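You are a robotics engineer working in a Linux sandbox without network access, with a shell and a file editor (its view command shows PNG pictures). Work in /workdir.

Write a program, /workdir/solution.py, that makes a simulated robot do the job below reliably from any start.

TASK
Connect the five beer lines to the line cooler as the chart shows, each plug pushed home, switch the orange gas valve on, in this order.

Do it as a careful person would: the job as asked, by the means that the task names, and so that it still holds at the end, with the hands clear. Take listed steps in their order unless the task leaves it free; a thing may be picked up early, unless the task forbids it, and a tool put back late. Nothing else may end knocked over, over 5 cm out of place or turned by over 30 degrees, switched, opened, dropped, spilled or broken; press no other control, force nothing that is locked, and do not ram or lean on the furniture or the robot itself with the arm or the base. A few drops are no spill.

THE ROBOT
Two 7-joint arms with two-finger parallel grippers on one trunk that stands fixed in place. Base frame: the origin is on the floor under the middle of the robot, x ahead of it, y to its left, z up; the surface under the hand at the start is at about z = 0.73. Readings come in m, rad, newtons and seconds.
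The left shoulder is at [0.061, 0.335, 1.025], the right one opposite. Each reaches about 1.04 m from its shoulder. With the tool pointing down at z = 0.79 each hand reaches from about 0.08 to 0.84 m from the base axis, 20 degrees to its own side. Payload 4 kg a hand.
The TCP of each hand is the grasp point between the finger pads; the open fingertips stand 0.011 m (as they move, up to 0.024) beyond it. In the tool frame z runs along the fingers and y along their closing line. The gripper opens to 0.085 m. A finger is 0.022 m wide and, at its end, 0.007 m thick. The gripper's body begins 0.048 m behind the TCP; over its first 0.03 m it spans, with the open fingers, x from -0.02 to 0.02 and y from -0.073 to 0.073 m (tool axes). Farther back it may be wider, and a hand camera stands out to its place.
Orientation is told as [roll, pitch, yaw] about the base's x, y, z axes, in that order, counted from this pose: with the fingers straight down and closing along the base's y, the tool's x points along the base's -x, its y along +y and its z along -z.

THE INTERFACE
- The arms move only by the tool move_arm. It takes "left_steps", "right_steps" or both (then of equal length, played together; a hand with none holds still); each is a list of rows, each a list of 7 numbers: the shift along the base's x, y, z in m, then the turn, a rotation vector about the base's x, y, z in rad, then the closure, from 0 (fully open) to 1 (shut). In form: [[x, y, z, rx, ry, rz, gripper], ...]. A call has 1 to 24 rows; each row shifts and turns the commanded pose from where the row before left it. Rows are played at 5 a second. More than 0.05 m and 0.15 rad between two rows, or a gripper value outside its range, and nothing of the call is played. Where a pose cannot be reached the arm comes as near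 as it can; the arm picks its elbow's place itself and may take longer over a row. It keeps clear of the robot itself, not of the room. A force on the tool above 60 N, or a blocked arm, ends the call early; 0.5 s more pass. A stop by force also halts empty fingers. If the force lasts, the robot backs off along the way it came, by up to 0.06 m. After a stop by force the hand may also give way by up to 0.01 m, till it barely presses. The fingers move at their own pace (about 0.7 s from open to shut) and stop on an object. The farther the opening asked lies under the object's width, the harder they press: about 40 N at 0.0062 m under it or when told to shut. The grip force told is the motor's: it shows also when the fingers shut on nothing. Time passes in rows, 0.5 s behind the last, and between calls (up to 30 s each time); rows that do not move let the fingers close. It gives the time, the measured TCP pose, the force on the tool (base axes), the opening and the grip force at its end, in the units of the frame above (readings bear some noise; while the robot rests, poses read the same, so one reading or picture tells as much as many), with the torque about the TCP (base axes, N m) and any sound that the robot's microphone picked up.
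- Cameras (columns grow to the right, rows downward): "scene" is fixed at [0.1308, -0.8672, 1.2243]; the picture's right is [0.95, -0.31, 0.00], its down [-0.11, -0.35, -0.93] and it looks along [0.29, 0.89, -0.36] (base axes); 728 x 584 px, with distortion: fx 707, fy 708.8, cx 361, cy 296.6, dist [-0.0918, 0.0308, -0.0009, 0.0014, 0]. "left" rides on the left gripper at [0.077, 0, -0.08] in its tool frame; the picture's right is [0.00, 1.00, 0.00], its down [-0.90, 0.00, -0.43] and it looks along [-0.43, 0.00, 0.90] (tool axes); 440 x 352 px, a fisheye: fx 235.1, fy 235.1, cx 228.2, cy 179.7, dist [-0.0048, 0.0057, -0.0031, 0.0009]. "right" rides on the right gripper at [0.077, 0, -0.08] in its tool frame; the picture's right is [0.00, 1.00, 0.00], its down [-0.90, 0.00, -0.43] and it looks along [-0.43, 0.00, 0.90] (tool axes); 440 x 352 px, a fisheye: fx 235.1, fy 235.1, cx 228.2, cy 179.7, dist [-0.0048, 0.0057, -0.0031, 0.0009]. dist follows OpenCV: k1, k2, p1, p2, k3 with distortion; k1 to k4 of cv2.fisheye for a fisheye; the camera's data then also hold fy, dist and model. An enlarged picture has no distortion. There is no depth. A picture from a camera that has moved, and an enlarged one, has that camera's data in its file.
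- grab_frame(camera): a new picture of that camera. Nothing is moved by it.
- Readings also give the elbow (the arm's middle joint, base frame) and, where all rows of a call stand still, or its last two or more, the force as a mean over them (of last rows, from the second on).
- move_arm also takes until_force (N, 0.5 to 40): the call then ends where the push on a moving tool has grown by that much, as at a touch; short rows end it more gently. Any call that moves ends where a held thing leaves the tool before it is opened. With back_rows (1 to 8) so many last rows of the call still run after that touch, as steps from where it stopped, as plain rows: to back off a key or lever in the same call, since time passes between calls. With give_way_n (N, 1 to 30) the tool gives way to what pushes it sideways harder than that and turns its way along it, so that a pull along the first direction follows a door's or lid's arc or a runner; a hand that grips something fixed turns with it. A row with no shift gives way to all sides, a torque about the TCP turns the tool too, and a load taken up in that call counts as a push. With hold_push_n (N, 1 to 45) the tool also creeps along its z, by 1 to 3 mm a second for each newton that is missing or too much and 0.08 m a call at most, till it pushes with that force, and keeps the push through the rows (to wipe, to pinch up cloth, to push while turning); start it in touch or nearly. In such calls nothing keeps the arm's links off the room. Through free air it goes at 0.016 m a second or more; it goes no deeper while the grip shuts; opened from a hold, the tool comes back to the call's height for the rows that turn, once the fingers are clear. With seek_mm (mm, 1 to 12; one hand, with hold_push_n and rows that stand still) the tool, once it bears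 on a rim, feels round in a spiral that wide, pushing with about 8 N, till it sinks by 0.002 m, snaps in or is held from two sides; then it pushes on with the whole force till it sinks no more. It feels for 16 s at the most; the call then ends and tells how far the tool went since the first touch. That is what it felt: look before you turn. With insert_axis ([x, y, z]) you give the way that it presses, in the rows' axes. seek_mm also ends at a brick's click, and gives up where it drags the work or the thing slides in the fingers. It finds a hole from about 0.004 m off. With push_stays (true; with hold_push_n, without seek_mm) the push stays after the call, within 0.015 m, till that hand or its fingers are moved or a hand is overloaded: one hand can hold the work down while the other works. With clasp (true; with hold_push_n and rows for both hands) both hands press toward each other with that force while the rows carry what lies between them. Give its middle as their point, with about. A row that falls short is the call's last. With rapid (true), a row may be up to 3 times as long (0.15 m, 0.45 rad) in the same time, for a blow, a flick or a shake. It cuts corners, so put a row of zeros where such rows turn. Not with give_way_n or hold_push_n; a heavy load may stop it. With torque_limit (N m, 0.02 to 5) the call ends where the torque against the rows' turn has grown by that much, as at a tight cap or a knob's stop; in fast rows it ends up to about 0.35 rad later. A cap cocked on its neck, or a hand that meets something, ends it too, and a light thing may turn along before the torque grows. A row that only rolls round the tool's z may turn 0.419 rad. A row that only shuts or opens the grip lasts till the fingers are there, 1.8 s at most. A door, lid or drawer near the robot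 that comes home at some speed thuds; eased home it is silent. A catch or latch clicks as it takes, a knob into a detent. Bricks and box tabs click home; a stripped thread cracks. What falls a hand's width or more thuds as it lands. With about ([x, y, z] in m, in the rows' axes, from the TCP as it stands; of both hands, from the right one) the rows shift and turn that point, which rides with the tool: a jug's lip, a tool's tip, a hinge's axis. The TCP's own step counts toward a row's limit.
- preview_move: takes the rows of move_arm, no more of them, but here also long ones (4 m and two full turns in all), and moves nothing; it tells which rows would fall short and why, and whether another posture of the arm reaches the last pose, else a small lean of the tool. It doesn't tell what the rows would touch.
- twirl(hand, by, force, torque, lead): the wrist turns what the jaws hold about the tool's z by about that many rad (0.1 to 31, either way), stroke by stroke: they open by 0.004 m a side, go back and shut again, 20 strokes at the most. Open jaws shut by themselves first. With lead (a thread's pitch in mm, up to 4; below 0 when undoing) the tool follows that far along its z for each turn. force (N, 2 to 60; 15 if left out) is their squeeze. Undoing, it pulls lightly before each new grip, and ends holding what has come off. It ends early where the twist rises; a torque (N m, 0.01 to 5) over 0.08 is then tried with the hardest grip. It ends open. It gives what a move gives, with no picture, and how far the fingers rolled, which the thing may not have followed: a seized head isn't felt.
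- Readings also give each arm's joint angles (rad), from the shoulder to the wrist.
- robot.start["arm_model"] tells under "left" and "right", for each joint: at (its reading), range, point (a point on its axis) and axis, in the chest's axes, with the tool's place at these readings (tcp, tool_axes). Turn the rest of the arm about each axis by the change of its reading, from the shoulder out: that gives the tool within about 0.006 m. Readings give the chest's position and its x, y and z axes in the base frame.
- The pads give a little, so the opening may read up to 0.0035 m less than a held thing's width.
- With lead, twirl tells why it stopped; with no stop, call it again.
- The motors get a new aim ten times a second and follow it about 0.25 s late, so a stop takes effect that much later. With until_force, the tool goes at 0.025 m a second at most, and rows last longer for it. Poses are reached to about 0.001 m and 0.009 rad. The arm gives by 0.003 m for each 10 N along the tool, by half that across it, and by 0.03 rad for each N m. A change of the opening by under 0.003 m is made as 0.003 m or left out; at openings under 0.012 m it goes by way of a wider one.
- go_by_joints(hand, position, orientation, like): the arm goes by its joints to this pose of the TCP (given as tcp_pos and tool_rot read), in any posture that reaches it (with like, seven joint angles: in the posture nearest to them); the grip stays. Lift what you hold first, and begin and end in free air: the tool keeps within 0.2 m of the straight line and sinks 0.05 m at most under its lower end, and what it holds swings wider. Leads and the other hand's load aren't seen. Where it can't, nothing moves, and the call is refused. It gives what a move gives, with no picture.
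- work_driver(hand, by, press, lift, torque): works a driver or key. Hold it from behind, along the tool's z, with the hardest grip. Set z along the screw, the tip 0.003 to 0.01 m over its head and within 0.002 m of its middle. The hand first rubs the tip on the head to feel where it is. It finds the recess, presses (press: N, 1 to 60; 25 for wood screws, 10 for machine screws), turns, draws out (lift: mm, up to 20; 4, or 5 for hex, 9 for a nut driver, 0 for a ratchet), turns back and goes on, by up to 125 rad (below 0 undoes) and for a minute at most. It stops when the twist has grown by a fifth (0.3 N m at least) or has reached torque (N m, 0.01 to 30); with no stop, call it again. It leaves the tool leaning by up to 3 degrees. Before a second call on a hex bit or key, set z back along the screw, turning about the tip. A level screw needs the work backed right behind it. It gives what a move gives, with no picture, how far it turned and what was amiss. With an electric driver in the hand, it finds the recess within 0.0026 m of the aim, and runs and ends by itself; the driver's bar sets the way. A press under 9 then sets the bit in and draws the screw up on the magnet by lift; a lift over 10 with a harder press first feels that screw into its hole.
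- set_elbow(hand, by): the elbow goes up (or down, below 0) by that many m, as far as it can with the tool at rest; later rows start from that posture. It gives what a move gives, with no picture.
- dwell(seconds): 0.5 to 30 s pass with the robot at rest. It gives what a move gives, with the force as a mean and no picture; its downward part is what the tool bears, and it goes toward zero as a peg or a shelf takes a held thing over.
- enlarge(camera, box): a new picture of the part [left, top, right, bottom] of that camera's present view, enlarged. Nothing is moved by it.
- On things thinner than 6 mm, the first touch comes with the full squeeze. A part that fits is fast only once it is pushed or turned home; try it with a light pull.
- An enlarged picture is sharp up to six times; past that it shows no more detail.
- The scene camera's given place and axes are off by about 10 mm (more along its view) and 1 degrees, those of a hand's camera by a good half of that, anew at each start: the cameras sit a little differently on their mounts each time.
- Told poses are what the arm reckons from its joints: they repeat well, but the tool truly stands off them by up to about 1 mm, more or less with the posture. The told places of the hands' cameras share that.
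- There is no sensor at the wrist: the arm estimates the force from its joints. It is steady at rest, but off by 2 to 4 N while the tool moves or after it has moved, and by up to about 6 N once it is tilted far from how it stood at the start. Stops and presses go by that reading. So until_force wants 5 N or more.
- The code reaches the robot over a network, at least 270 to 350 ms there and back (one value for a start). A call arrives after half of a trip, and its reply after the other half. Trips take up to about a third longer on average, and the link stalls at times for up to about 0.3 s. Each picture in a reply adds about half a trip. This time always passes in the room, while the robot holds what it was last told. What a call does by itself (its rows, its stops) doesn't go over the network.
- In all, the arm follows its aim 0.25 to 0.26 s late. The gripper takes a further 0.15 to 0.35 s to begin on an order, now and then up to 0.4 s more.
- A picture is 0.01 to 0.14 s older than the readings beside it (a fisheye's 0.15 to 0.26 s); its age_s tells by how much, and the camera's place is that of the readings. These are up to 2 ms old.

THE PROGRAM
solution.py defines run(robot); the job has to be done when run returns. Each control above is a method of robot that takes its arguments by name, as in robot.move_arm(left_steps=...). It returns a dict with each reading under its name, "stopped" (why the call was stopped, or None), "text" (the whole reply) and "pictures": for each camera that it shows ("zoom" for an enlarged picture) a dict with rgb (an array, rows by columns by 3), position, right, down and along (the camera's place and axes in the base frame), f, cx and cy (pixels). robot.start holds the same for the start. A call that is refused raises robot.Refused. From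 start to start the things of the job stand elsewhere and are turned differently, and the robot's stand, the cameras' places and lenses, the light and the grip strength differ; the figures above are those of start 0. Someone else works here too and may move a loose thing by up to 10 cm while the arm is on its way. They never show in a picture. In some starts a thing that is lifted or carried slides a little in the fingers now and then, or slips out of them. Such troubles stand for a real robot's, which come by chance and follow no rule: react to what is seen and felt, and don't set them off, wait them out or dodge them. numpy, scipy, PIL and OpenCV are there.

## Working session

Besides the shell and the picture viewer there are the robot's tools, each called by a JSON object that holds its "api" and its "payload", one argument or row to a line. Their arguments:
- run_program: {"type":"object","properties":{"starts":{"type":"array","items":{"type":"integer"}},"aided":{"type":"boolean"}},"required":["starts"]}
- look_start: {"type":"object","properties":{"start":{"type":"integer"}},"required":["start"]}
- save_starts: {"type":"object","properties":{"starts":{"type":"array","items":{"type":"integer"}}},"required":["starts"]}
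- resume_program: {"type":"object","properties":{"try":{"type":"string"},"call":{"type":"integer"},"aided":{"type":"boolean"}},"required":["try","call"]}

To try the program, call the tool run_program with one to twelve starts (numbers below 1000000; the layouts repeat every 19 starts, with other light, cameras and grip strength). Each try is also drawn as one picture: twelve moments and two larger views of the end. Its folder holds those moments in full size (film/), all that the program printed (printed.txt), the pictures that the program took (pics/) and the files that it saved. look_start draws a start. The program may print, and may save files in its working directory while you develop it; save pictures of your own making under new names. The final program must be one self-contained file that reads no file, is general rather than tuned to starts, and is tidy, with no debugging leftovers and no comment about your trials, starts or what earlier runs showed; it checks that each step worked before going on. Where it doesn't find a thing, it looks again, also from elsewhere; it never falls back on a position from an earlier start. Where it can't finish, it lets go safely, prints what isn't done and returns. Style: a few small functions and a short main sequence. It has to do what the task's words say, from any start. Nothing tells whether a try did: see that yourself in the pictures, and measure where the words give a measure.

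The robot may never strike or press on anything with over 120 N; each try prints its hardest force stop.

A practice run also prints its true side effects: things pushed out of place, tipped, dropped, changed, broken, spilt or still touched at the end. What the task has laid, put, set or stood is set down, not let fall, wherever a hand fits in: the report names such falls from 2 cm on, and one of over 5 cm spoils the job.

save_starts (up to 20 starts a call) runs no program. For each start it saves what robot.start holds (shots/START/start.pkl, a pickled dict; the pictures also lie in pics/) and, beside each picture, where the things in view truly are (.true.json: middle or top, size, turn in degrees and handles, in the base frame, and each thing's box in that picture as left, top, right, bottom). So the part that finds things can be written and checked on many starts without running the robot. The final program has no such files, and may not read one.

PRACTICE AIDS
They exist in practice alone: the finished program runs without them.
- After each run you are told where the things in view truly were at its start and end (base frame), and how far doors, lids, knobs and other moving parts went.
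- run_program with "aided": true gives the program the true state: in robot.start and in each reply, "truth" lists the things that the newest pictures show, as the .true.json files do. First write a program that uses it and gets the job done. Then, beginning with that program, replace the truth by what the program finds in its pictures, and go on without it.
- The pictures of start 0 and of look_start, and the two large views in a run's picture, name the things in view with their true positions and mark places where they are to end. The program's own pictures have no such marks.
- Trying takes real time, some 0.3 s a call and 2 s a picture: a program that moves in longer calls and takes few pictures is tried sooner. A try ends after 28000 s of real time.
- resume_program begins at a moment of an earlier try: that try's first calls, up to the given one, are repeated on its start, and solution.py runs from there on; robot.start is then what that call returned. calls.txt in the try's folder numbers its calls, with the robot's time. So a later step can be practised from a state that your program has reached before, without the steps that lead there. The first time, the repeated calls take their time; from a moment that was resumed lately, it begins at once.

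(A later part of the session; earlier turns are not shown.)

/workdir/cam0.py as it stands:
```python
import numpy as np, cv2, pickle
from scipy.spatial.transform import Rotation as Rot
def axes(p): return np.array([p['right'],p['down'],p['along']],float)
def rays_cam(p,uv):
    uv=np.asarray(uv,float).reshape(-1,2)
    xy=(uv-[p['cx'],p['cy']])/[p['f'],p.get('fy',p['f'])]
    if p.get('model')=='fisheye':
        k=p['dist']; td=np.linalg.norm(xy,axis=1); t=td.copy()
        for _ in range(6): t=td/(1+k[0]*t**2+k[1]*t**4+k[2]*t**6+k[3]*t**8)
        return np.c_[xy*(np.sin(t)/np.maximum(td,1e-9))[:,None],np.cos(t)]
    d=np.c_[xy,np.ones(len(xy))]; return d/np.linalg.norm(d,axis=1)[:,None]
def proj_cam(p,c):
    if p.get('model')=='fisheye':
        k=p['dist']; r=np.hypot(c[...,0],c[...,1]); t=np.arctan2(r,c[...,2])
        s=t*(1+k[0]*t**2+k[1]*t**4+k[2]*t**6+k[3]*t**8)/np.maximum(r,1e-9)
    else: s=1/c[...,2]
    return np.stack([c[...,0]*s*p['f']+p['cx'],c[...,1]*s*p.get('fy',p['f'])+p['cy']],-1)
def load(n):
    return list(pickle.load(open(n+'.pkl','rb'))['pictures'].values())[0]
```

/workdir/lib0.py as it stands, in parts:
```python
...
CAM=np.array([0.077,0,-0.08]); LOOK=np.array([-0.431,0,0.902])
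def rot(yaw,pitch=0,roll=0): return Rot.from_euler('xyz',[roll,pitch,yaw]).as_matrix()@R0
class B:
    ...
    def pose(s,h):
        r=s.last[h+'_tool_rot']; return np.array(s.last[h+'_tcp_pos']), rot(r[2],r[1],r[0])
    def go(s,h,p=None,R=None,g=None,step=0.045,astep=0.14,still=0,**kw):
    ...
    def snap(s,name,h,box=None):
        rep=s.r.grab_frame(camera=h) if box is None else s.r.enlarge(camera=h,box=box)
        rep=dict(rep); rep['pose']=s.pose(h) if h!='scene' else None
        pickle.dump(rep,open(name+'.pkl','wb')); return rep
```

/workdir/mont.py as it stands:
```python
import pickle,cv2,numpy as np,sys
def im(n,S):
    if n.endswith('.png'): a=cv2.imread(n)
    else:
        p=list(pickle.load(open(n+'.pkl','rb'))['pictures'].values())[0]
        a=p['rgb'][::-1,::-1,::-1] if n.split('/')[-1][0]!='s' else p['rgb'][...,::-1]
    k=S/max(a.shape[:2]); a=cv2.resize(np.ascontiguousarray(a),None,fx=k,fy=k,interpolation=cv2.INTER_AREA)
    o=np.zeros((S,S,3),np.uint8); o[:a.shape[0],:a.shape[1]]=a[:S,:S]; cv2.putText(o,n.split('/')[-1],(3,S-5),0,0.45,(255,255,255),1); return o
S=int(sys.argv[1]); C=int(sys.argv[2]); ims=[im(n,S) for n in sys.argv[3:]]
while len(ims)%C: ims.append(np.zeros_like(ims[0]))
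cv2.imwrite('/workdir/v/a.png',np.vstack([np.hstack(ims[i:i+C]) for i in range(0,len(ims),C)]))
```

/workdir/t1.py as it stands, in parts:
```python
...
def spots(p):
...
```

{"api": "run_program", "payload": {
  "starts": [0],
  "aided": true
}}

```text
start 0: the program ran to its end; ended at 102 s after 70 calls; force stops 0; side effects: none; picture: runs/005_start0/film.png
truly, at the start (base frame, m): yellow line middle [0.392, 0.254, 0.733]; yellow plug middle [0.349, 0.398, 0.737], turned -154.0 degrees; yellow plug middle [0.382, 0.412, 0.737], turned 28.0 degrees; red line middle [0.312, -0.253, 0.728]; red plug middle [0.38, -0.111, 0.737], turned -34.0 degrees; red plug middle [0.41, -0.131, 0.737], turned -33.0 degrees; blue line middle [0.494, 0.179, 0.734]; blue plug middle [0.509, 0.333, 0.737], turned 166.0 degrees; blue plug middle [0.543, 0.33, 0.737], turned 163.0 degrees; green line middle [0.463, -0.182, 0.733]; green plug middle [0.469, -0.024, 0.739], turned 115.0 degrees; green plug middle [0.511, -0.031, 0.737], turned -4.0 degrees; purple line middle [0.474, 0.11, 0.735]; purple plug middle [0.427, 0.265, 0.737], turned -166.0 degrees; purple plug middle [0.46, 0.262, 0.738], turned -59.0 degrees; orange gas valve middle [0.472, -0.361, 0.784], turned to 0.0 degrees (shut 0.0, open 90.0)
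truly, at the end (base frame, m): yellow line middle [0.405, 0.221, 0.739]; yellow plug middle [0.567, 0.24, 0.77], turned -27.0 degrees; yellow plug middle [0.385, 0.389, 0.738], turned -160.0 degrees; red line middle [0.312, -0.253, 0.728]; red plug middle [0.38, -0.111, 0.737], turned -34.0 degrees; red plug middle [0.41, -0.131, 0.737], turned -33.0 degrees; blue line middle [0.494, 0.179, 0.734]; blue plug middle [0.509, 0.333, 0.737], turned 166.0 degrees; blue plug middle [0.543, 0.33, 0.737], turned 163.0 degrees; green line middle [0.463, -0.182, 0.733]; green plug middle [0.469, -0.024, 0.739], turned 115.0 degrees; green plug middle [0.511, -0.031, 0.737], turned -4.0 degrees; purple line middle [0.474, 0.11, 0.735]; purple plug middle [0.427, 0.265, 0.737], turned -166.0 degrees; purple plug middle [0.46, 0.262, 0.738], turned -59.0 degrees; orange gas valve middle [0.472, -0.361, 0.784], turned to 0.0 degrees (shut 0.0, open 90.0)
truly, parts that move: orange gas valve turns from 0 (shut) to 90 (open) degrees: 0 at the start, 0 to 0 on the way, 0 at the end
     0.004  0.003] F [-12.1, 2.2, 3.1] [-0.08, -0.07, 0.19] 0.0148  
71.1 l [0.5494, 0.2388, 0.7883] e [-8.6 -0.4 -0. ] [-0.     0.01   0.005] F [-15.4, 2.5, 5.0] [-0.14, 0.06, 0.18] 0.0148  
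72.7 l [0.55, 0.239, 0.7883] e [-11.   -0.2  -0. ] [-0.     0.015  0.005] F [-20.1, 3.4, 6.4] [-0.14, 0.19, 0.18] 0.0148  
74.3 l [0.5554, 0.2391, 0.7873] e [-8.6 -0.1 -1. ] [0.002 0.011 0.004] F [-16.1, 1.2, 5.4] [-0.02, 0.24, 0.17] 0.0148  heard: snap
75.7 l [0.5555, 0.2391, 0.7874] e [-11.5  -0.1  -0.9] [0.002 0.017 0.005] F [-20.4, 2.0, 7.2] [0.02, 0.29, 0.18] 0.0148  
78.3 l [0.5555, 0.2391, 0.7874] e [-10.5  -0.1  -0.9] [0.002 0.015 0.005] F [-18.7, 1.4, 6.4] [0.01, 0.31, 0.17] 0.0148  
79.8 l [0.5555, 0.2391, 0.7873] e [-9.5 -0.1 -1. ] [0.002 0.014 0.003] F [-17.2, 0.9, 5.6] [-0.01, 0.29, 0.13] 0.0148  
81.3 l [0.5555, 0.2392, 0.7873] e [-8.5  0.  -1. ] [-0.     0.012  0.002] F [-15.7, 0.5, 4.8] [-0.01, 0.27, 0.14] 0.0148  
82.8 l [0.5554, 0.2391, 0.7873] e [-7.6 -0.1 -1. ] [0.002 0.01  0.005] F [-13.6, 0.9, 3.9] [0.03, 0.25, 0.15] 0.0148  
84.4 l [0.5554, 0.2391, 0.7872] e [-6.6 -0.1 -1.1] [0.002 0.008 0.005] F [-11.9, 0.7, 3.2] [-0.01, 0.22, 0.16] 0.0148  
85.9 l [0.5554, 0.2391, 0.7872] e [-5.6 -0.1 -1.1] [-0.     0.008  0.004] F [-11.8, 0.8, 3.0] [-0.01, 0.21, 0.16] 0.0148  
87.4 l [0.5554, 0.2391, 0.7872] e [-4.6 -0.1 -1.1] [0.002 0.006 0.005] F [-9.5, 1.5, 2.3] [0.01, 0.19, 0.17] 0.0148  
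88.9 l [0.5553, 0.2391, 0.7872] e [-3.7 -0.1 -1.1] [0.002 0.004 0.004] F [-7.5, 1.0, 1.5] [0.01, 0.17, 0.16] 0.0148  
90.3 l [0.5553, 0.2391, 0.7871] e [-2.7 -0.1 -1.2] [-0.     0.003  0.003] F [-5.8, 0.4, 0.7] [0.0, 0.14, 0.15] 0.0148  
91.8 l [0.5553, 0.2391, 0.7871] e [-1.7 -0.1 -1.2] [0.002 0.001 0.005] F [-3.5, 0.9, -0.1] [-0.01, 0.14, 0.16] 0.0148  
93.4 l [0.5552, 0.2391, 0.7871] e [-0.8 -0.1 -1.2] [ 0.002 -0.001  0.005] F [-2.6, 0.6, -1.9] [-0.01, 0.17, 0.15] 0.0148  
94.9 l [0.5552, 0.2391, 0.7871] e [ 0.2 -0.1 -1.2] [ 0.    -0.001  0.004] F [-0.4, 0.0, -2.8] [-0.02, 0.15, 0.15] 0.0148  
96.4 l [0.5552, 0.2391, 0.787] e [ 1.2 -0.1 -1.3] [ 0.    -0.003  0.004] F [2.1, -0.7, -3.5] [-0.03, 0.11, 0.13] 0.0148  
97.8 l [0.5552, 0.2391, 0.787] e [ 2.2 -0.1 -1.3] [ 0.    -0.004  0.005] F [4.5, 0.0, -4.3] [-0.02, 0.1, 0.13] 0.0148  
99.9 l [0.5552, 0.2391, 0.7871] e [ 2.2 -0.1 -1.2] [ 0.    -0.004  0.005] F [-0.2, 0.3, 0.2] [0.0, 0.04, 0.16] 0.0256  
101.2 l [0.5324, 0.2393, 0.8474] e [-0.6  0.1 -0.9] [-0.002 -0.001  0.003] F [1.8, 0.5, 0.1] [0.0, 0.35, -0.01] 0.0256
```

```bash
cd /workdir/runs/005_start0; sed -n '1,3p;21,31p' printed.txt;  python3 /workdir/mont.py 300 5 p0 q1 p1 q2 q4 c0 c3 c7 c8 c12
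```

```text
2.3 r [0.5299, -0.1495, 0.9007] e [ 0.4  0.5 -0.3] [ 0.001  0.001 -0.002] F [-0.7, 0.6, -0.6] [-0.04, -0.14, 0.02] 0.0852  
5.5 r [0.5165, -0.1495, 0.827] e [-0.   0.5  0. ] [0.001 0.004 0.001] F [-1.2, -2.2, 0.0] [0.46, -0.04, 0.54] 0.0852  
8.5 r [0.5303, -0.1813, 0.8532] e [ 0.7  0.4 -0.5] [ 0.002 -0.002 -0.003] F [-2.5, -0.7, -0.5] [0.39, -0.36, 0.04] 0.0852  
54.9 l [0.5018, 0.2385, 0.8283] e [ 0.8 -0.7 -0. ] [ 0.    -0.006  0.002] F [0.8, 0.4, 0.1] [-0.09, 0.21, -0.13] 0.0148  
56.6 l [0.5313, 0.2387, 0.7882] e [ 0.3 -0.5 -0.1] [ 0.    -0.004  0.005] F [-0.4, 0.9, -2.1] [-0.13, -0.14, 0.16] 0.0148  
59.2 l [0.5341, 0.2386, 0.7877] e [ 0.1 -0.6 -0.6] [ 0.002 -0.004  0.006] F [0.1, -0.2, -0.2] [0.04, 0.12, 0.19] 0.0148  
60.8 l [0.5371, 0.2391, 0.7879] e [ 0.1 -0.1 -0.4] [ 0.    -0.004  0.005] F [0.2, 0.1, 1.3] [0.01, 0.12, 0.2] 0.0148  
62.3 l [0.5397, 0.239, 0.7885] e [-0.3 -0.2  0.2] [ 0.    -0.004  0.005] F [-0.3, 0.0, 0.6] [0.01, 0.01, 0.21] 0.0148  
63.8 l [0.5423, 0.2391, 0.7885] e [-0.7 -0.1  0.2] [ 0.    -0.004  0.005] F [-2.4, -0.2, 1.8] [0.02, -0.04, 0.1] 0.0148  
65.2 l [0.5448, 0.2388, 0.7886] e [-1.2 -0.4  0.3] [ 0.    -0.006  0.005] F [-4.1, 0.3, 3.4] [-0.03, -0.14, 0.1] 0.0148  
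66.7 l [0.5478, 0.2389, 0.7886] e [-1.2 -0.3  0.3] [ 0.    -0.006  0.005] F [-4.5, 0.5, 2.9] [0.04, -0.14, 0.18] 0.0148  
68.1 l [0.5483, 0.2387, 0.7885] e [-3.7 -0.5  0.2] [ 0.    -0.001  0.005] F [-8.2, 1.8, 4.1] [-0.07, -0.05, 0.22] 0.0148  
69.6 l [0.5488, 0.2388, 0.7885] e [-6.2 -0.4  0.2] [-0.     0.004  0.003] F [-12.1, 2.2, 3.1] [-0.08, -0.07, 0.19] 0.0148  
71.1 l [0.5494, 0.2388, 0.7883] e [-8.6 -0.4 -0. ] [-0.     0.01   0.005] F [-15.4, 2.5, 5.0] [-0.14, 0.06, 0.18] 0.0148  
```

View /workdir/v/a.png

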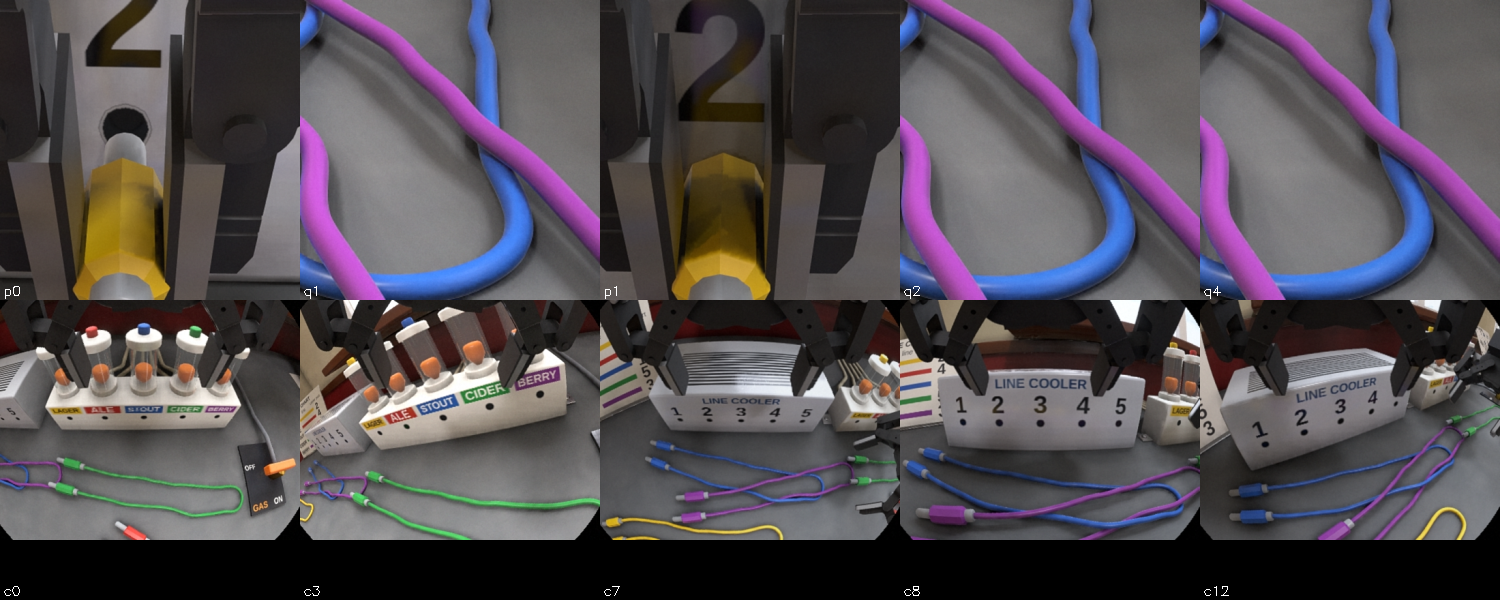

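```bash
cd /workdir; cat > t2.py <<'EOF'
from cam0 import *
from scipy.optimize import least_squares
exec(open('t1.py').read().split('for ks')[0].split('from scipy.optimize import least_squares')[1])
def loadp(n):
    r=pickle.load(open(n+'.pkl','rb')); p=list(r['pictures'].values())[0]; p['R']=r['pose'][1]; p['tcp']=r['pose'][0]; return p
def fixed(p,x):
    R=p['R']; return p['position']+R@x[:3], axes(p)@(R@Rot.from_rotvec(x[3:6]).as_matrix()@R.T).T
if __name__=='__main__':
  out={}
  for h,ks,y0,sp in (('right',range(7),-0.15,0.06),('left',range(7,14),0.19,0.05)):
    obs=[]
    for k in ks:
        p=loadp(f'runs/005_start0/c{k}'); s=spots(p)
        d=rays_cam(p,s[:,:2])@axes(p); tt=(0.576-p['position'][0])/d[:,0]; P=p['position']+d*tt[:,None]
        ok=(abs(P[:,2]-0.768)<0.011)&(abs(P[:,1]-y0)<2.3*sp)
        print(k,ok.sum(),end='; ')
        for a,b in zip(s[ok],P[ok]): obs.append((p,a[:2],int(round((b[1]-y0)/sp))+2))
    def res(x):
        H=x[6:21].reshape(5,3); r=[]
        for p,uv,i in obs:
            o,A=fixed(p,x); r+=list(proj_cam(p,A@(H[i]-o))-uv)
        return np.r_[r,x[:3]/0.01*0.3,x[3:6]/0.02*0.3]
    x0=np.r_[np.zeros(6),np.array([[0.576,y0+sp*(i-2),0.77] for i in range(5)]).ravel()]
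    s=least_squares(res,x0,loss='soft_l1',x_scale=0.001); print(np.round(s.x[:6],4)); print(np.round(s.x[6:].reshape(5,3),4)); print(np.round(s.fun,1))
    C=np.linalg.inv(s.jac.T@s.jac)*0.3**2; print('sd',np.round(np.sqrt(np.diag(C))[:9],4))
    out[h]=s.x[:6]
  pickle.dump(out,open('cal0.pkl','wb'))
EOF
python3 t2.py
```

```text
0 2; 1 5; 2 4; 3 4; 4 4; 5 4; 6 5; [-0.0012  0.0002  0.0001  0.0032 -0.0023  0.021 ]
[[ 0.5767 -0.268   0.7687]
 [ 0.5767 -0.2091  0.7694]
 [ 0.5768 -0.1501  0.7699]
 [ 0.577  -0.0912  0.7704]
 [ 0.5773 -0.0321  0.7708]]
[ 0.2 -0.3  0.2 -0.4 -0.1  0.2 -0.1  0.3 -0.3  0.4 -0.1 -0.  -0.2 -0.3
 -0.   0.3 -0.1  0.4 -0.2  0.5 -0.2  0.5 -0.1  0.7 -0.   0.6  0.1  0.4
  0.1  0.2  0.2 -0.3  0.3 -0.4  0.3 -0.5  0.2 -0.5  0.1  0.2 -0.  -0.1
 -0.  -0.2  0.  -0.3  0.1 -0.1 -0.1 -0.3 -0.  -0.3 -0.1 -0.3  0.  -0.3
 -0.   0.   0.   0.  -0.   0.3]
sd [0.0011 0.0006 0.0021 0.004  0.0026 0.0063 0.0006 0.0014 0.0008]
7 1; 8 5; 9 4; 10 4; 11 4; 12 5; 13 5; [-0.0044 -0.0054 -0.0015 -0.0112 -0.0011  0.0177]
[[0.5756 0.0934 0.7667]
 [0.5756 0.1409 0.7684]
 [0.5762 0.1885 0.7696]
 [0.5769 0.2362 0.7708]
 [0.579  0.2845 0.7712]]
[-0.4 -0.2  0.2  1.1  0.4  1.5  0.6  1.6  0.4  1.5 -0.6  1.   0.1 -0.3
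 -0.  -0.3 -0.2 -0.  -0.3  0.1 -0.5  0.6 -0.2  0.5 -0.2  0.3 -0.2  0.1
  0.4 -0.   0.3  0.   0.2 -0.1  0.4 -0.   0.1 -0.2 -0.1 -0.5  0.2 -0.5
  0.3 -0.5  0.8 -0.7 -0.4 -0.1 -0.6 -0.5 -0.4 -0.7 -0.  -0.9 -0.2 -0.4
 -0.1 -0.2 -0.  -0.2 -0.   0.3]
sd [0.0014 0.0008 0.0028 0.0051 0.0029 0.0085 0.0007 0.0015 0.0008]
```

```bash
cd /workdir; cat > t3.py <<'EOF'
from t2 import *
out={}
for h,ks,y0,sp in (('right',range(7),-0.15,0.06),('left',range(7,14),0.19,0.05)):
    obs=[]
    for k in ks:
        p=loadp(f'runs/005_start0/c{k}'); s=spots(p)
        d=rays_cam(p,s[:,:2])@axes(p); tt=(0.576-p['position'][0])/d[:,0]; P=p['position']+d*tt[:,None]
        ok=(abs(P[:,2]-0.768)<0.011)&(abs(P[:,1]-y0)<2.3*sp)
        for a,b in zip(s[ok],P[ok]): obs.append((p,a[:2],int(round((b[1]-y0)/sp))-0,k))
    def res(x):
        r=[]
        for p,uv,i,k in obs:
            H=x[6:9]+i*sp*np.array([-np.sin(x[9]),np.cos(x[9]),0])
            o,A=fixed(p,x); r+=list(proj_cam(p,A@(H-o))-uv)
        return np.r_[r,x[:3]/0.01*0.3,x[3:6]/0.02*0.3]
    x0=np.r_[np.zeros(6),0.576,y0,0.77,0]
    s=least_squares(res,x0,loss='soft_l1',x_scale=0.001); print(np.round(s.x,4)); print([o[3] for o in obs]); print(np.round(s.fun,1))
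    C=np.linalg.inv(s.jac.T@s.jac)*0.3**2; print('sd',np.round(np.sqrt(np.diag(C)),4))
    out[h]=s.x[:6]
pickle.dump(out,open('cal0.pkl','wb'))
for k in (7,8,9):
    p=loadp(f'runs/005_start0/c{k}'); print(np.round(p['R'].T@(p['position']-p['tcp']),4), np.round(axes(p)@p['R'],4).tolist(),p['age_s'])
for k in (0,1,2):
    p=loadp(f'runs/005_start0/c{k}'); print(np.round(p['R'].T@(p['position']-p['tcp']),4), np.round(axes(p)@p['R'],4).tolist(),p['age_s'])
EOF
python3 t3.py
```

```text
[ 3.000e-04  5.000e-04 -2.900e-03  8.700e-03 -2.500e-03  1.170e-02
  5.768e-01 -1.501e-01  7.699e-01  2.600e-03]
[0, 0, 1, 1, 1, 1, 1, 2, 2, 2, 2, 3, 3, 3, 3, 4, 4, 4, 4, 5, 5, 5, 5, 6, 6, 6, 6, 6]
[ 0.3 -0.4  0.4 -0.3 -0.1  0.2 -0.1  0.4 -0.2  0.5  0.  -0.1  0.  -0.3
 -0.2  0.3 -0.1  0.5 -0.1  0.5 -0.2  0.5 -0.1  0.7  0.   0.5  0.   0.5
 -0.   0.3  0.1 -0.3  0.3 -0.4  0.3 -0.5  0.2 -0.6  0.1  0.   0.  -0.1
 -0.  -0.2 -0.1 -0.3 -0.2 -0.  -0.1 -0.3 -0.2 -0.2 -0.  -0.4 -0.  -0.4
  0.   0.  -0.1  0.1 -0.   0.2]
sd [0.0005 0.0006 0.0003 0.0021 0.0021 0.0027 0.0002 0.0002 0.0002 0.0031]
[-5.000e-04 -4.600e-03 -1.010e-02  6.200e-03 -2.400e-03 -9.000e-03
  5.764e-01  1.887e-01  7.697e-01  1.300e-03]
[7, 8, 8, 8, 8, 8, 9, 9, 9, 9, 10, 10, 10, 10, 11, 11, 11, 11, 12, 12, 12, 12, 12, 13, 13, 13, 13, 13]
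[-0.1 -0.3  0.5  1.3  0.7  1.5  0.7  1.7  0.4  1.8 -0.1  1.8 -0.2 -0.3
 -0.1 -0.1 -0.1  0.  -0.3  0.  -0.3  0.5 -0.1  0.4 -0.2  0.3 -0.5  0.3
  0.4  0.   0.5  0.1  0.4 -0.1  0.1 -0.1 -0.1 -0.5  0.2 -0.5  0.4 -0.6
  0.3 -0.5  0.2 -0.5 -0.6 -0.5 -0.4 -0.6 -0.4 -0.6 -0.5 -0.6 -0.7 -0.5
 -0.  -0.1 -0.3  0.1 -0.  -0.1]
sd [0.0005 0.0008 0.0003 0.0027 0.0024 0.004  0.0002 0.0002 0.0003 0.0045]
[ 0.077  -0.0004 -0.0809] [[0.0016, 1.0, 0.0016], [-0.9017, 0.0023, -0.4326], [-0.4326, -0.0007, 0.9017]] 0.232
[ 0.0781 -0.0008 -0.0806] [[0.0027, 1.0, -0.0017], [-0.9035, 0.0018, -0.4285], [-0.4285, 0.0027, 0.9035]] 0.227
[ 0.0771 -0.0004 -0.0805] [[0.0012, 1.0, 0.0004], [-0.9026, 0.0012, -0.4305], [-0.4304, 0.0001, 0.9026]] 0.224
[ 0.077   0.0016 -0.0795] [[0.0004, 1.0, 0.0006], [-0.9025, 0.0006, -0.4308], [-0.4308, -0.0004, 0.9025]] 0.251
[ 0.0773  0.002  -0.0792] [[0.0021, 1.0, 0.0025], [-0.9032, 0.0031, -0.4294], [-0.4294, -0.0013, 0.9032]] 0.25
[ 0.0773  0.0021 -0.0793] [[0.0009, 1.0001, 0.002], [-0.9031, 0.0016, -0.4296], [-0.4297, -0.0016, 0.903]] 0.23
```

```bash
cd /workdir; cat > t4.py <<'EOF'
from t2 import *
cal=pickle.load(open('cal0.pkl','rb'))
def rect(p,h,O,U,V,nu,nv,px,grid=0.02):
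    o,A=fixed(p,cal[h]); u,v=np.meshgrid(np.arange(nu)*px,np.arange(nv)*px)
    P=np.array(O)+u[...,None]*np.array(U)+v[...,None]*np.array(V)
    uv=proj_cam(p,(P-o)@A.T).astype(np.float32)
    im=cv2.remap(np.ascontiguousarray(p['rgb'][...,::-1]),uv[...,0],uv[...,1],cv2.INTER_CUBIC)
    g=int(round(grid/px))
    for i in range(0,nu,g):
        for j in range(0,nv,g): cv2.circle(im,(i,j),1,(255,255,0) if (i//g)%5 and (j//g)%5 else (0,0,255),-1)
    return im
if __name__=='__main__':
    a=rect(loadp('runs/005_start0/c8'),'left',(0.577,0.40,0.89),(0,-1,0),(0,0,-1),600,300,0.02/30)
    b=rect(loadp('runs/005_start0/c1'),'right',(0.577,0.06,0.89),(0,-1,0),(0,0,-1),600,300,0.02/30)
    s=pickle.load(open('shots/0/start.pkl','rb'))
    from lib0 import rot
    ims=[]
    for h,y in (('left',0.7),('right',0.1)):
        p=s['pictures'][h]; p['R']=rot(0)
        ims.append(rect(p,h,(0.8,y,0.73),(0,-1,0),(-1,0,0),600,560,0.00125))
    cv2.imwrite('v/a.png',np.vstack([np.hstack([a,b]),np.hstack(ims)]))
EOF
python3 t4.py
```

```text
(no output)
```

View /workdir/v/a.png

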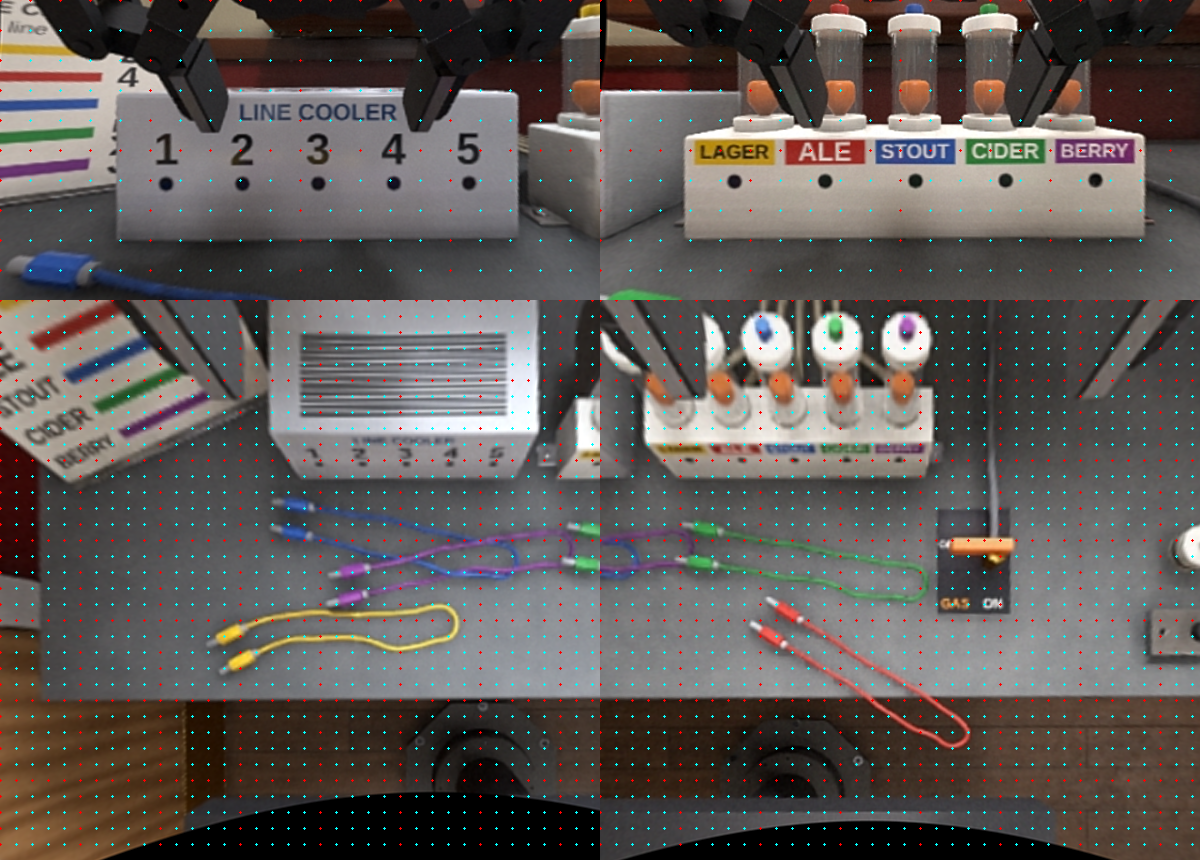

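```bash
cd /workdir; cat > e4.py <<'EOF'
def aim(b,h,P,half):
    p,R=b.pose(h); c=np.array([[0,1,0],[-0.902,0,-0.431],[-0.431,0,0.902]])@(R.T@(np.array(P)-p)-CAM)
    r=np.hypot(c[0],c[1]); t=np.arctan2(r,c[2]); u,v=228.2+235.1*t*c[0]/r,179.7+235.1*t*c[1]/r
    u=np.clip(u,half,440-half); v=np.clip(v,half,352-half)
    return [int(u-half),int(v-half),int(u+half),int(v+half)]
def run(robot):
    b=B(robot); h='left'
    b.go(h,(0.50,0.43,0.96),rot(0),still=2)
    b.snap('pl0',h,aim(b,h,(0.382,0.412,0.7375),25))
    b.go(h,(0.45,0.42,0.96),rot(0.4,-0.6),still=2); b.snap('ch0',h); b.snap('ch1',h,aim(b,h,(0.65,0.5,0.82),85))
    b.go(h,(0.42,0.55,0.96),rot(0,-0.6),still=2); b.snap('ch2',h,aim(b,h,(0.65,0.5,0.82),85))
    b.go(h,(0.42,0.52,0.77),rot(0),g=0.76,still=2)
    b.go(h,(0.42,0.52,0.745),until_force=6); print(b.last['text'][-300:])
    b.go(h,still=3); b.go(h,b.cmd[h][0]+[0,0,0.01],still=3)
    b.go(h,(0.42,0.52,0.78),rot(0,-0.35),still=2)
    b.go(h,(0.42,0.52,0.745),until_force=6); b.go(h,still=3); b.go(h,b.cmd[h][0]+[0,0,0.01],still=3)
    b.go(h,(0.42,0.52,0.78),rot(0,0,0.35),still=2)
    b.go(h,(0.42,0.52,0.745),until_force=6); b.go(h,still=3); b.go(h,b.cmd[h][0]+[0,0,0.01],still=3)
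    h='right'
    b.go(h,(0.55,-0.37,0.96),rot(0),still=2); b.snap('va0',h,aim(b,h,(0.472,-0.37,0.78),60))
    b.go(h,(0.40,-0.37,0.83),rot(0,-0.8),still=2); b.snap('va1',h,aim(b,h,(0.472,-0.37,0.77),80))
    b.go(h,(0.42,-0.10,0.95),rot(1.57,-1.0),still=2)
    b.go('left',(0.42,0.12,0.90),rot(0),still=2); b.snap('gr0',h,aim(b,h,(0.42,0.12,0.95),110))
    b.go('left',(0.42,0.12,0.90),rot(1.57),still=2); b.snap('gr1',h,aim(b,h,(0.42,0.12,0.95),110))
EOF
cat lib0.py e4.py > solution.py
```

```text
(no output)
```

{"api": "run_program", "payload": {
  "starts": [0],
  "aided": true
}}

```text
start 0: the program ran to its end; ended at 54 s after 28 calls; force stops 0; side effects: none; picture: runs/006_start0/film.png
truly, at the start (base frame, m): yellow line middle [0.392, 0.254, 0.733]; yellow plug middle [0.349, 0.398, 0.737], turned -154.0 degrees; yellow plug middle [0.382, 0.412, 0.737], turned 28.0 degrees; red line middle [0.312, -0.253, 0.728]; red plug middle [0.38, -0.111, 0.737], turned -34.0 degrees; red plug middle [0.41, -0.131, 0.737], turned -33.0 degrees; blue line middle [0.494, 0.179, 0.734]; blue plug middle [0.509, 0.333, 0.737], turned 166.0 degrees; blue plug middle [0.543, 0.33, 0.737], turned 163.0 degrees; green line middle [0.463, -0.182, 0.733]; green plug middle [0.469, -0.024, 0.739], turned 115.0 degrees; green plug middle [0.511, -0.031, 0.737], turned -4.0 degrees; purple line middle [0.474, 0.11, 0.735]; purple plug middle [0.427, 0.265, 0.737], turned -166.0 degrees; purple plug middle [0.46, 0.262, 0.738], turned -59.0 degrees; orange gas valve middle [0.472, -0.361, 0.784], turned to 0.0 degrees (shut 0.0, open 90.0)
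truly, at the end (base frame, m): yellow line middle [0.392, 0.254, 0.733]; yellow plug middle [0.349, 0.398, 0.737], turned -154.0 degrees; yellow plug middle [0.382, 0.412, 0.737], turned 28.0 degrees; red line middle [0.312, -0.253, 0.728]; red plug middle [0.38, -0.111, 0.737], turned -34.0 degrees; red plug middle [0.41, -0.131, 0.737], turned -33.0 degrees; blue line middle [0.494, 0.179, 0.734]; blue plug middle [0.509, 0.333, 0.737], turned 166.0 degrees; blue plug middle [0.543, 0.33, 0.737], turned 163.0 degrees; green line middle [0.463, -0.182, 0.733]; green plug middle [0.469, -0.024, 0.739], turned 115.0 degrees; green plug middle [0.511, -0.031, 0.737], turned -4.0 degrees; purple line middle [0.474, 0.11, 0.735]; purple plug middle [0.427, 0.265, 0.737], turned -166.0 degrees; purple plug middle [0.46, 0.262, 0.738], turned -59.0 degrees; orange gas valve middle [0.472, -0.361, 0.784], turned to 0.0 degrees (shut 0.0, open 90.0)
truly, parts that move: orange gas valve turns from 0 (shut) to 90 (open) degrees: 0 at the start, 0 to 0 on the way, 0 at the end
1] [0. 0. 0.] F [0.1, 0.7, -0.1] [-0.1, -0.09, -0.05] 0.02  
19.2 l [0.4204, 0.5195, 0.7634] e [ 0.4  0.9 -0.7] [0. 0. 0.] F [0.8, 1.2, -1.7] [-0.22, -0.03, -0.03] 0.02  
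21.3 l [0.4204, 0.5208, 0.7798] e [ 0.4  0.8 -0.2] [-0.004  0.004  0.002] F [2.0, 2.4, 0.2] [-0.32, 0.34, -0.27] 0.02  
23.4 l [0.4207, 0.5207, 0.7564] e [ 0.7  0.7 11.4] [-0.004  0.006  0.002] F [0.2, 0.0, 1.1] [0.04, -0.03, 0.04] 0.02 stopped in row 1 (left hand): the force on the tool changed by as much as was asked; the commanded pose now lies on the row's line, as far along as the tool got stopped in row 1 (left hand): the force on the tool changed by as much as was asked; the commanded pose now lies on the row's line, as far along as the tool got
25.1 l [0.4208, 0.5209, 0.7564] e [0.1 0.2 0. ] [ 0.    -0.002  0.001] F [0.2, 0.4, 0.3] [0.02, -0.04, 0.05] 0.02  
26.8 l [0.421, 0.5206, 0.7665] e [ 0.3 -0.1  0.1] [ 0.    -0.002  0.001] F [-0.9, 0.7, -0.5] [0.04, -0.06, 0.01] 0.02  
28.9 l [0.4203, 0.5202, 0.7802] e [0.3 0.2 0.2] [ 0.003 -0.009  0.002] F [-0.1, 1.6, -3.0] [0.01, -0.14, 0.02] 0.02  
31.0 l [0.4191, 0.5197, 0.7581] e [-0.9 -0.3 13.1] [ 0.001 -0.009  0.002] F [1.3, -0.5, 1.3] [0.16, 0.17, 0.25] 0.02 stopped in row 1 (left hand): the force on the tool changed by as much as was asked; the commanded pose now lies on the row's line, as far along as the tool got stopped in row 1 (left hand): the force on the tool changed by as much as was asked; the commanded pose now lies on the row's line, as far along as the tool got
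32.7 l [0.4193, 0.5198, 0.7581] e [0.2 0.1 0. ] [0.002 0.    0.   ] F [1.4, -0.4, 1.1] [0.17, 0.16, 0.25] 0.02  
34.3 l [0.4193, 0.5198, 0.7673] e [ 0.2  0.1 -0.8] [ 0.002 -0.001  0.   ] F [2.8, -0.2, -1.8] [0.25, 0.18, 0.08] 0.02  
37.0 r [0.5501, -0.3706, 0.9603] e [ 0.1 -0.6  0.3] [0. 0. 0.] F [-1.5, 0.1, -2.5] [0.03, -0.03, -0.14] 0.0852  
40.2 r [0.4408, -0.3702, 0.8648] e [40.8 -0.2 34.8] [0.003 0.216 0.004] F [-1.5, -0.4, 0.8] [0.46, 0.04, 0.29] 0.0852  right hand out of reach, approached as far as the arm can: row 5 (row 5: joint 4 at its end (1 is at the shoulder); short by 0.02 m and 0.087 rad)
45.4 r [0.4609, -0.1006, 0.9846] e [40.9 -0.6 34.6] [-0.215 -0.     0.004] F [-0.8, -0.2, -2.2] [0.17, -0.39, 0.01] 0.0852  
48.7 l [0.4206, 0.1198, 0.9001] e [ 0.6 -0.2  0.1] [-0.002  0.005 -0.002] F [1.4, 0.9, -1.5] [0.11, 0.04, -0.03] 0.02  
52.9 l [0.4205, 0.1205, 0.8998] e [ 0.5  0.5 -0.2] [-0.006  0.002 -0.006] F [0.3, 1.0, -0.7] [-0.16, 0.05, 0.03] 0.02
```

```bash
cd /workdir/runs/006_start0; grep -n "stopped in" printed.txt | head -2 | cut -c1-120; cd /workdir; cat > t5.py <<'EOF'
from t4 import *
D='runs/006_start0/'
a=np.array([np.cos(np.radians(118)),np.sin(np.radians(118)),0]); n=np.cross([0,0,1],a); c=np.array([0.382,0.412,0.7375])
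i1=rect(loadp(D+'pl0'),'left',c-a*0.03+n*0.015,a,-n,420,210,0.001/7,0.005)
i2=rect(loadp(D+'va0'),'right',(0.507,-0.31,0.789),(0,-1,0),(-1,0,0),420,210,0.001/3,0.01)
i3=rect(loadp(D+'va1'),'right',(0.466,-0.31,0.80),(0,-1,0),(0,0,-1),420,210,0.001/3,0.01)
i4=loadp(D+'ch1')['rgb'][::-1,::-1,::-1]; i4=cv2.resize(i4,(420,420))
i5=rect(loadp(D+'gr0'),'right',(0.315,0.12,1.07),(1,0,0),(0,0,-1),420,420,0.001/2,0.01)
i6=rect(loadp(D+'gr1'),'right',(0.315,0.12,1.07),(1,0,0),(0,0,-1),420,420,0.001/2,0.01)
cv2.imwrite('v/a.png',np.vstack([np.hstack([i1,i2,i3]),np.hstack([i4,i5,i6])]))
EOF
python3 t5.py
```

```text
5:15.8 l [0.42, 0.5186, 0.7541] e [ 0.  -1.4  9.1] [ 0.002 -0.    -0.004] F [1.1, 1.1, 0.8] [-0.22, 0.12, 0.02] 0.02 sto
9:stopped in row 1 (left hand): the force on the tool changed by as much as was asked; the commanded pose now lies on th
```

View /workdir/v/a.png

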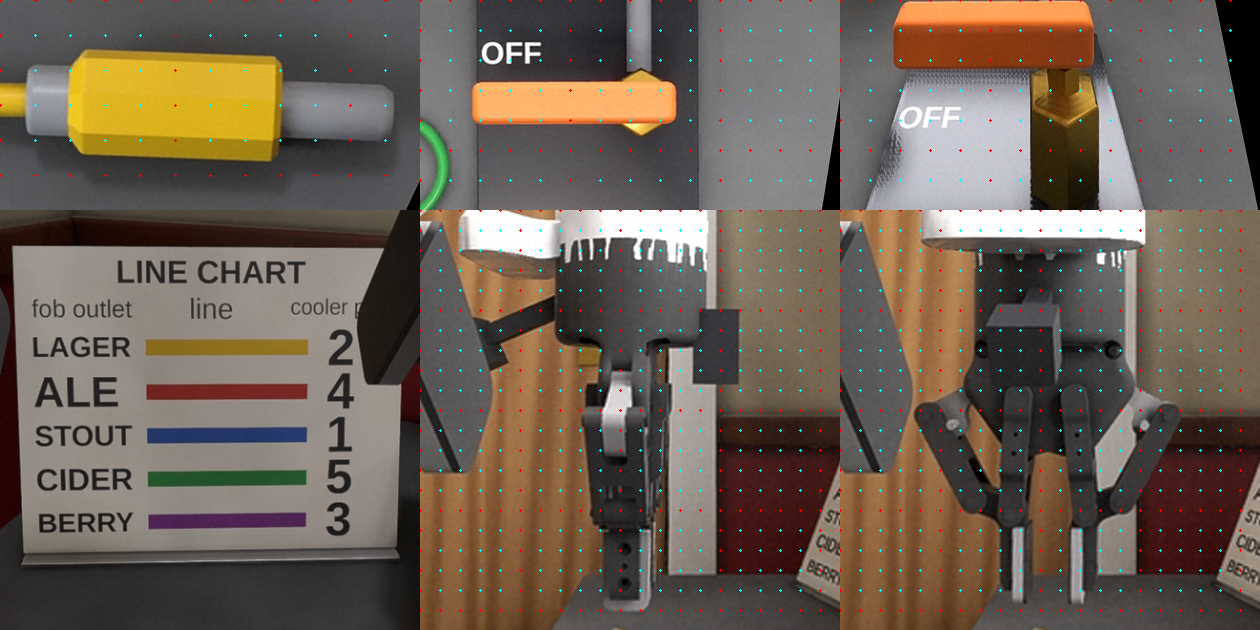

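```bash
cd /workdir; cat > t6.py <<'EOF'
from t4 import *
import json
# chart size from two views
D='runs/006_start0/'
def hs(rgb):
    r,g,b=np.moveaxis(rgb.astype(np.float32),-1,0); a=r-(g+b)/2; bb=(g-b)*0.866
    return np.degrees(np.arctan2(bb,a))%360, np.hypot(a,bb)/(rgb.max(-1)+10.)
ends={}
for n in ('ch1','ch2'):
    p=loadp(D+n); H,S=hs(p['rgb']); o,A=fixed(p,cal['left'])
    for c,h0 in (('y',47),('p',290),('g',131)):
        m=((abs((H-h0+180)%360-180)<15)&(S>0.35)).astype(np.uint8); k,l,st,_=cv2.connectedComponentsWithStats(m); i=1+np.argmax(st[1:,4])
        q=cv2.boxPoints(cv2.minAreaRect(np.argwhere(l==i)[:,::-1].astype(np.float32))); q=q[np.argsort(q[:,0])]
        for j,e in enumerate((q[:2].mean(0),q[2:].mean(0))): ends.setdefault((c,j),[]).append((o,(rays_cam(p,e)@A)[0]))
for k,v in ends.items():
    M=sum(np.eye(3)-np.outer(d,d) for o,d in v); print(k,np.round(np.linalg.solve(M,sum((np.eye(3)-np.outer(d,d))@o for o,d in v)),4))
st={}
for i in range(19):
    s=pickle.load(open(f'shots/{i}/start.pkl','rb'))
    for h in ('left','right'):
        p=s['pictures'][h]; rgb=p['rgb'].astype(np.float32); H,S=hs(rgb); g=rgb[(S<0.25)&(rgb.max(-1)>60)&(rgb.max(-1)<230)]; w=np.median(g/g.mean(1,keepdims=True),0)
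        st.setdefault('white',[]).append(w); H,S=hs(rgb/w)
        for t in json.load(open(f'shots/{i}/pics/000_{h}.true.json'))['things']:
            if 'line' in t['name']: continue
            l,tp,r,b=t['box']; sl=np.s_[max(tp,0):b,max(l,0):r]
            if S[sl].size<80: continue
            k=np.argsort(S[sl].ravel())[-25:]; st.setdefault(t['name'],[]).append(((np.median((H[sl].ravel()[k]+30)%360)-30),np.median(S[sl].ravel()[k]),np.median(rgb[sl].max(-1).ravel()[k])))
for k,v in st.items(): print(k,np.round(np.percentile(v,[2,10,50,90,98],axis=0).T,2).tolist())
EOF
python3 t6.py
```

```text
('y', 0) [0.7188 0.4432 0.8713]
('y', 1) [0.6688 0.5499 0.8713]
('p', 0) [0.6699 0.4208 0.7553]
('p', 1) [0.6198 0.5266 0.7553]
('g', 0) [0.681  0.4267 0.7848]
('g', 1) [0.6327 0.5322 0.7838]Traceback (most recent call last):
  File "/workdir/t6.py", line 25, in <module>
    l,tp,r,b=t['box']; sl=np.s_[max(tp,0):b,max(l,0):r]
             ~^^^^^^^
KeyError: 'box'
```

```bash
cd /workdir; sed -i "s/if 'line' in t\['name'\]: continue/if 'line' in t['name'] or 'box' not in t: continue/" t6.py; python3 t6.py | tail -7
```

```text
white [[0.95, 0.97, 1.01, 1.04, 1.05], [0.99, 0.99, 1.0, 1.01, 1.02], [0.94, 0.96, 0.99, 1.02, 1.05]]
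yellow plug [[40.69, 46.94, 49.47, 53.09, 55.65], [0.47, 0.55, 0.65, 0.74, 0.75], [95.36, 150.4, 228.0, 254.3, 255.0]]
red plug [[2.02, 2.21, 2.7, 3.2, 3.65], [0.44, 0.55, 0.62, 0.66, 0.68], [159.5, 190.5, 219.0, 248.0, 253.0]]
blue plug [[219.45, 220.5, 221.45, 222.84, 223.22], [0.47, 0.49, 0.55, 0.58, 0.59], [103.0, 127.0, 164.0, 199.0, 219.0]]
green plug [[124.94, 127.04, 128.74, 130.02, 130.48], [0.36, 0.39, 0.48, 0.53, 0.55], [122.0, 140.5, 175.0, 214.0, 244.0]]
purple plug [[45.25, 290.13, 293.28, 294.95, 296.08], [0.39, 0.45, 0.5, 0.55, 0.56], [74.06, 110.0, 148.0, 181.9, 185.96]]
orange gas valve [[12.5, 19.67, 22.47, 25.39, 80.32], [0.52, 0.54, 0.64, 0.7, 0.73], [61.2, 71.2, 143.0, 180.0, 211.68]]
```

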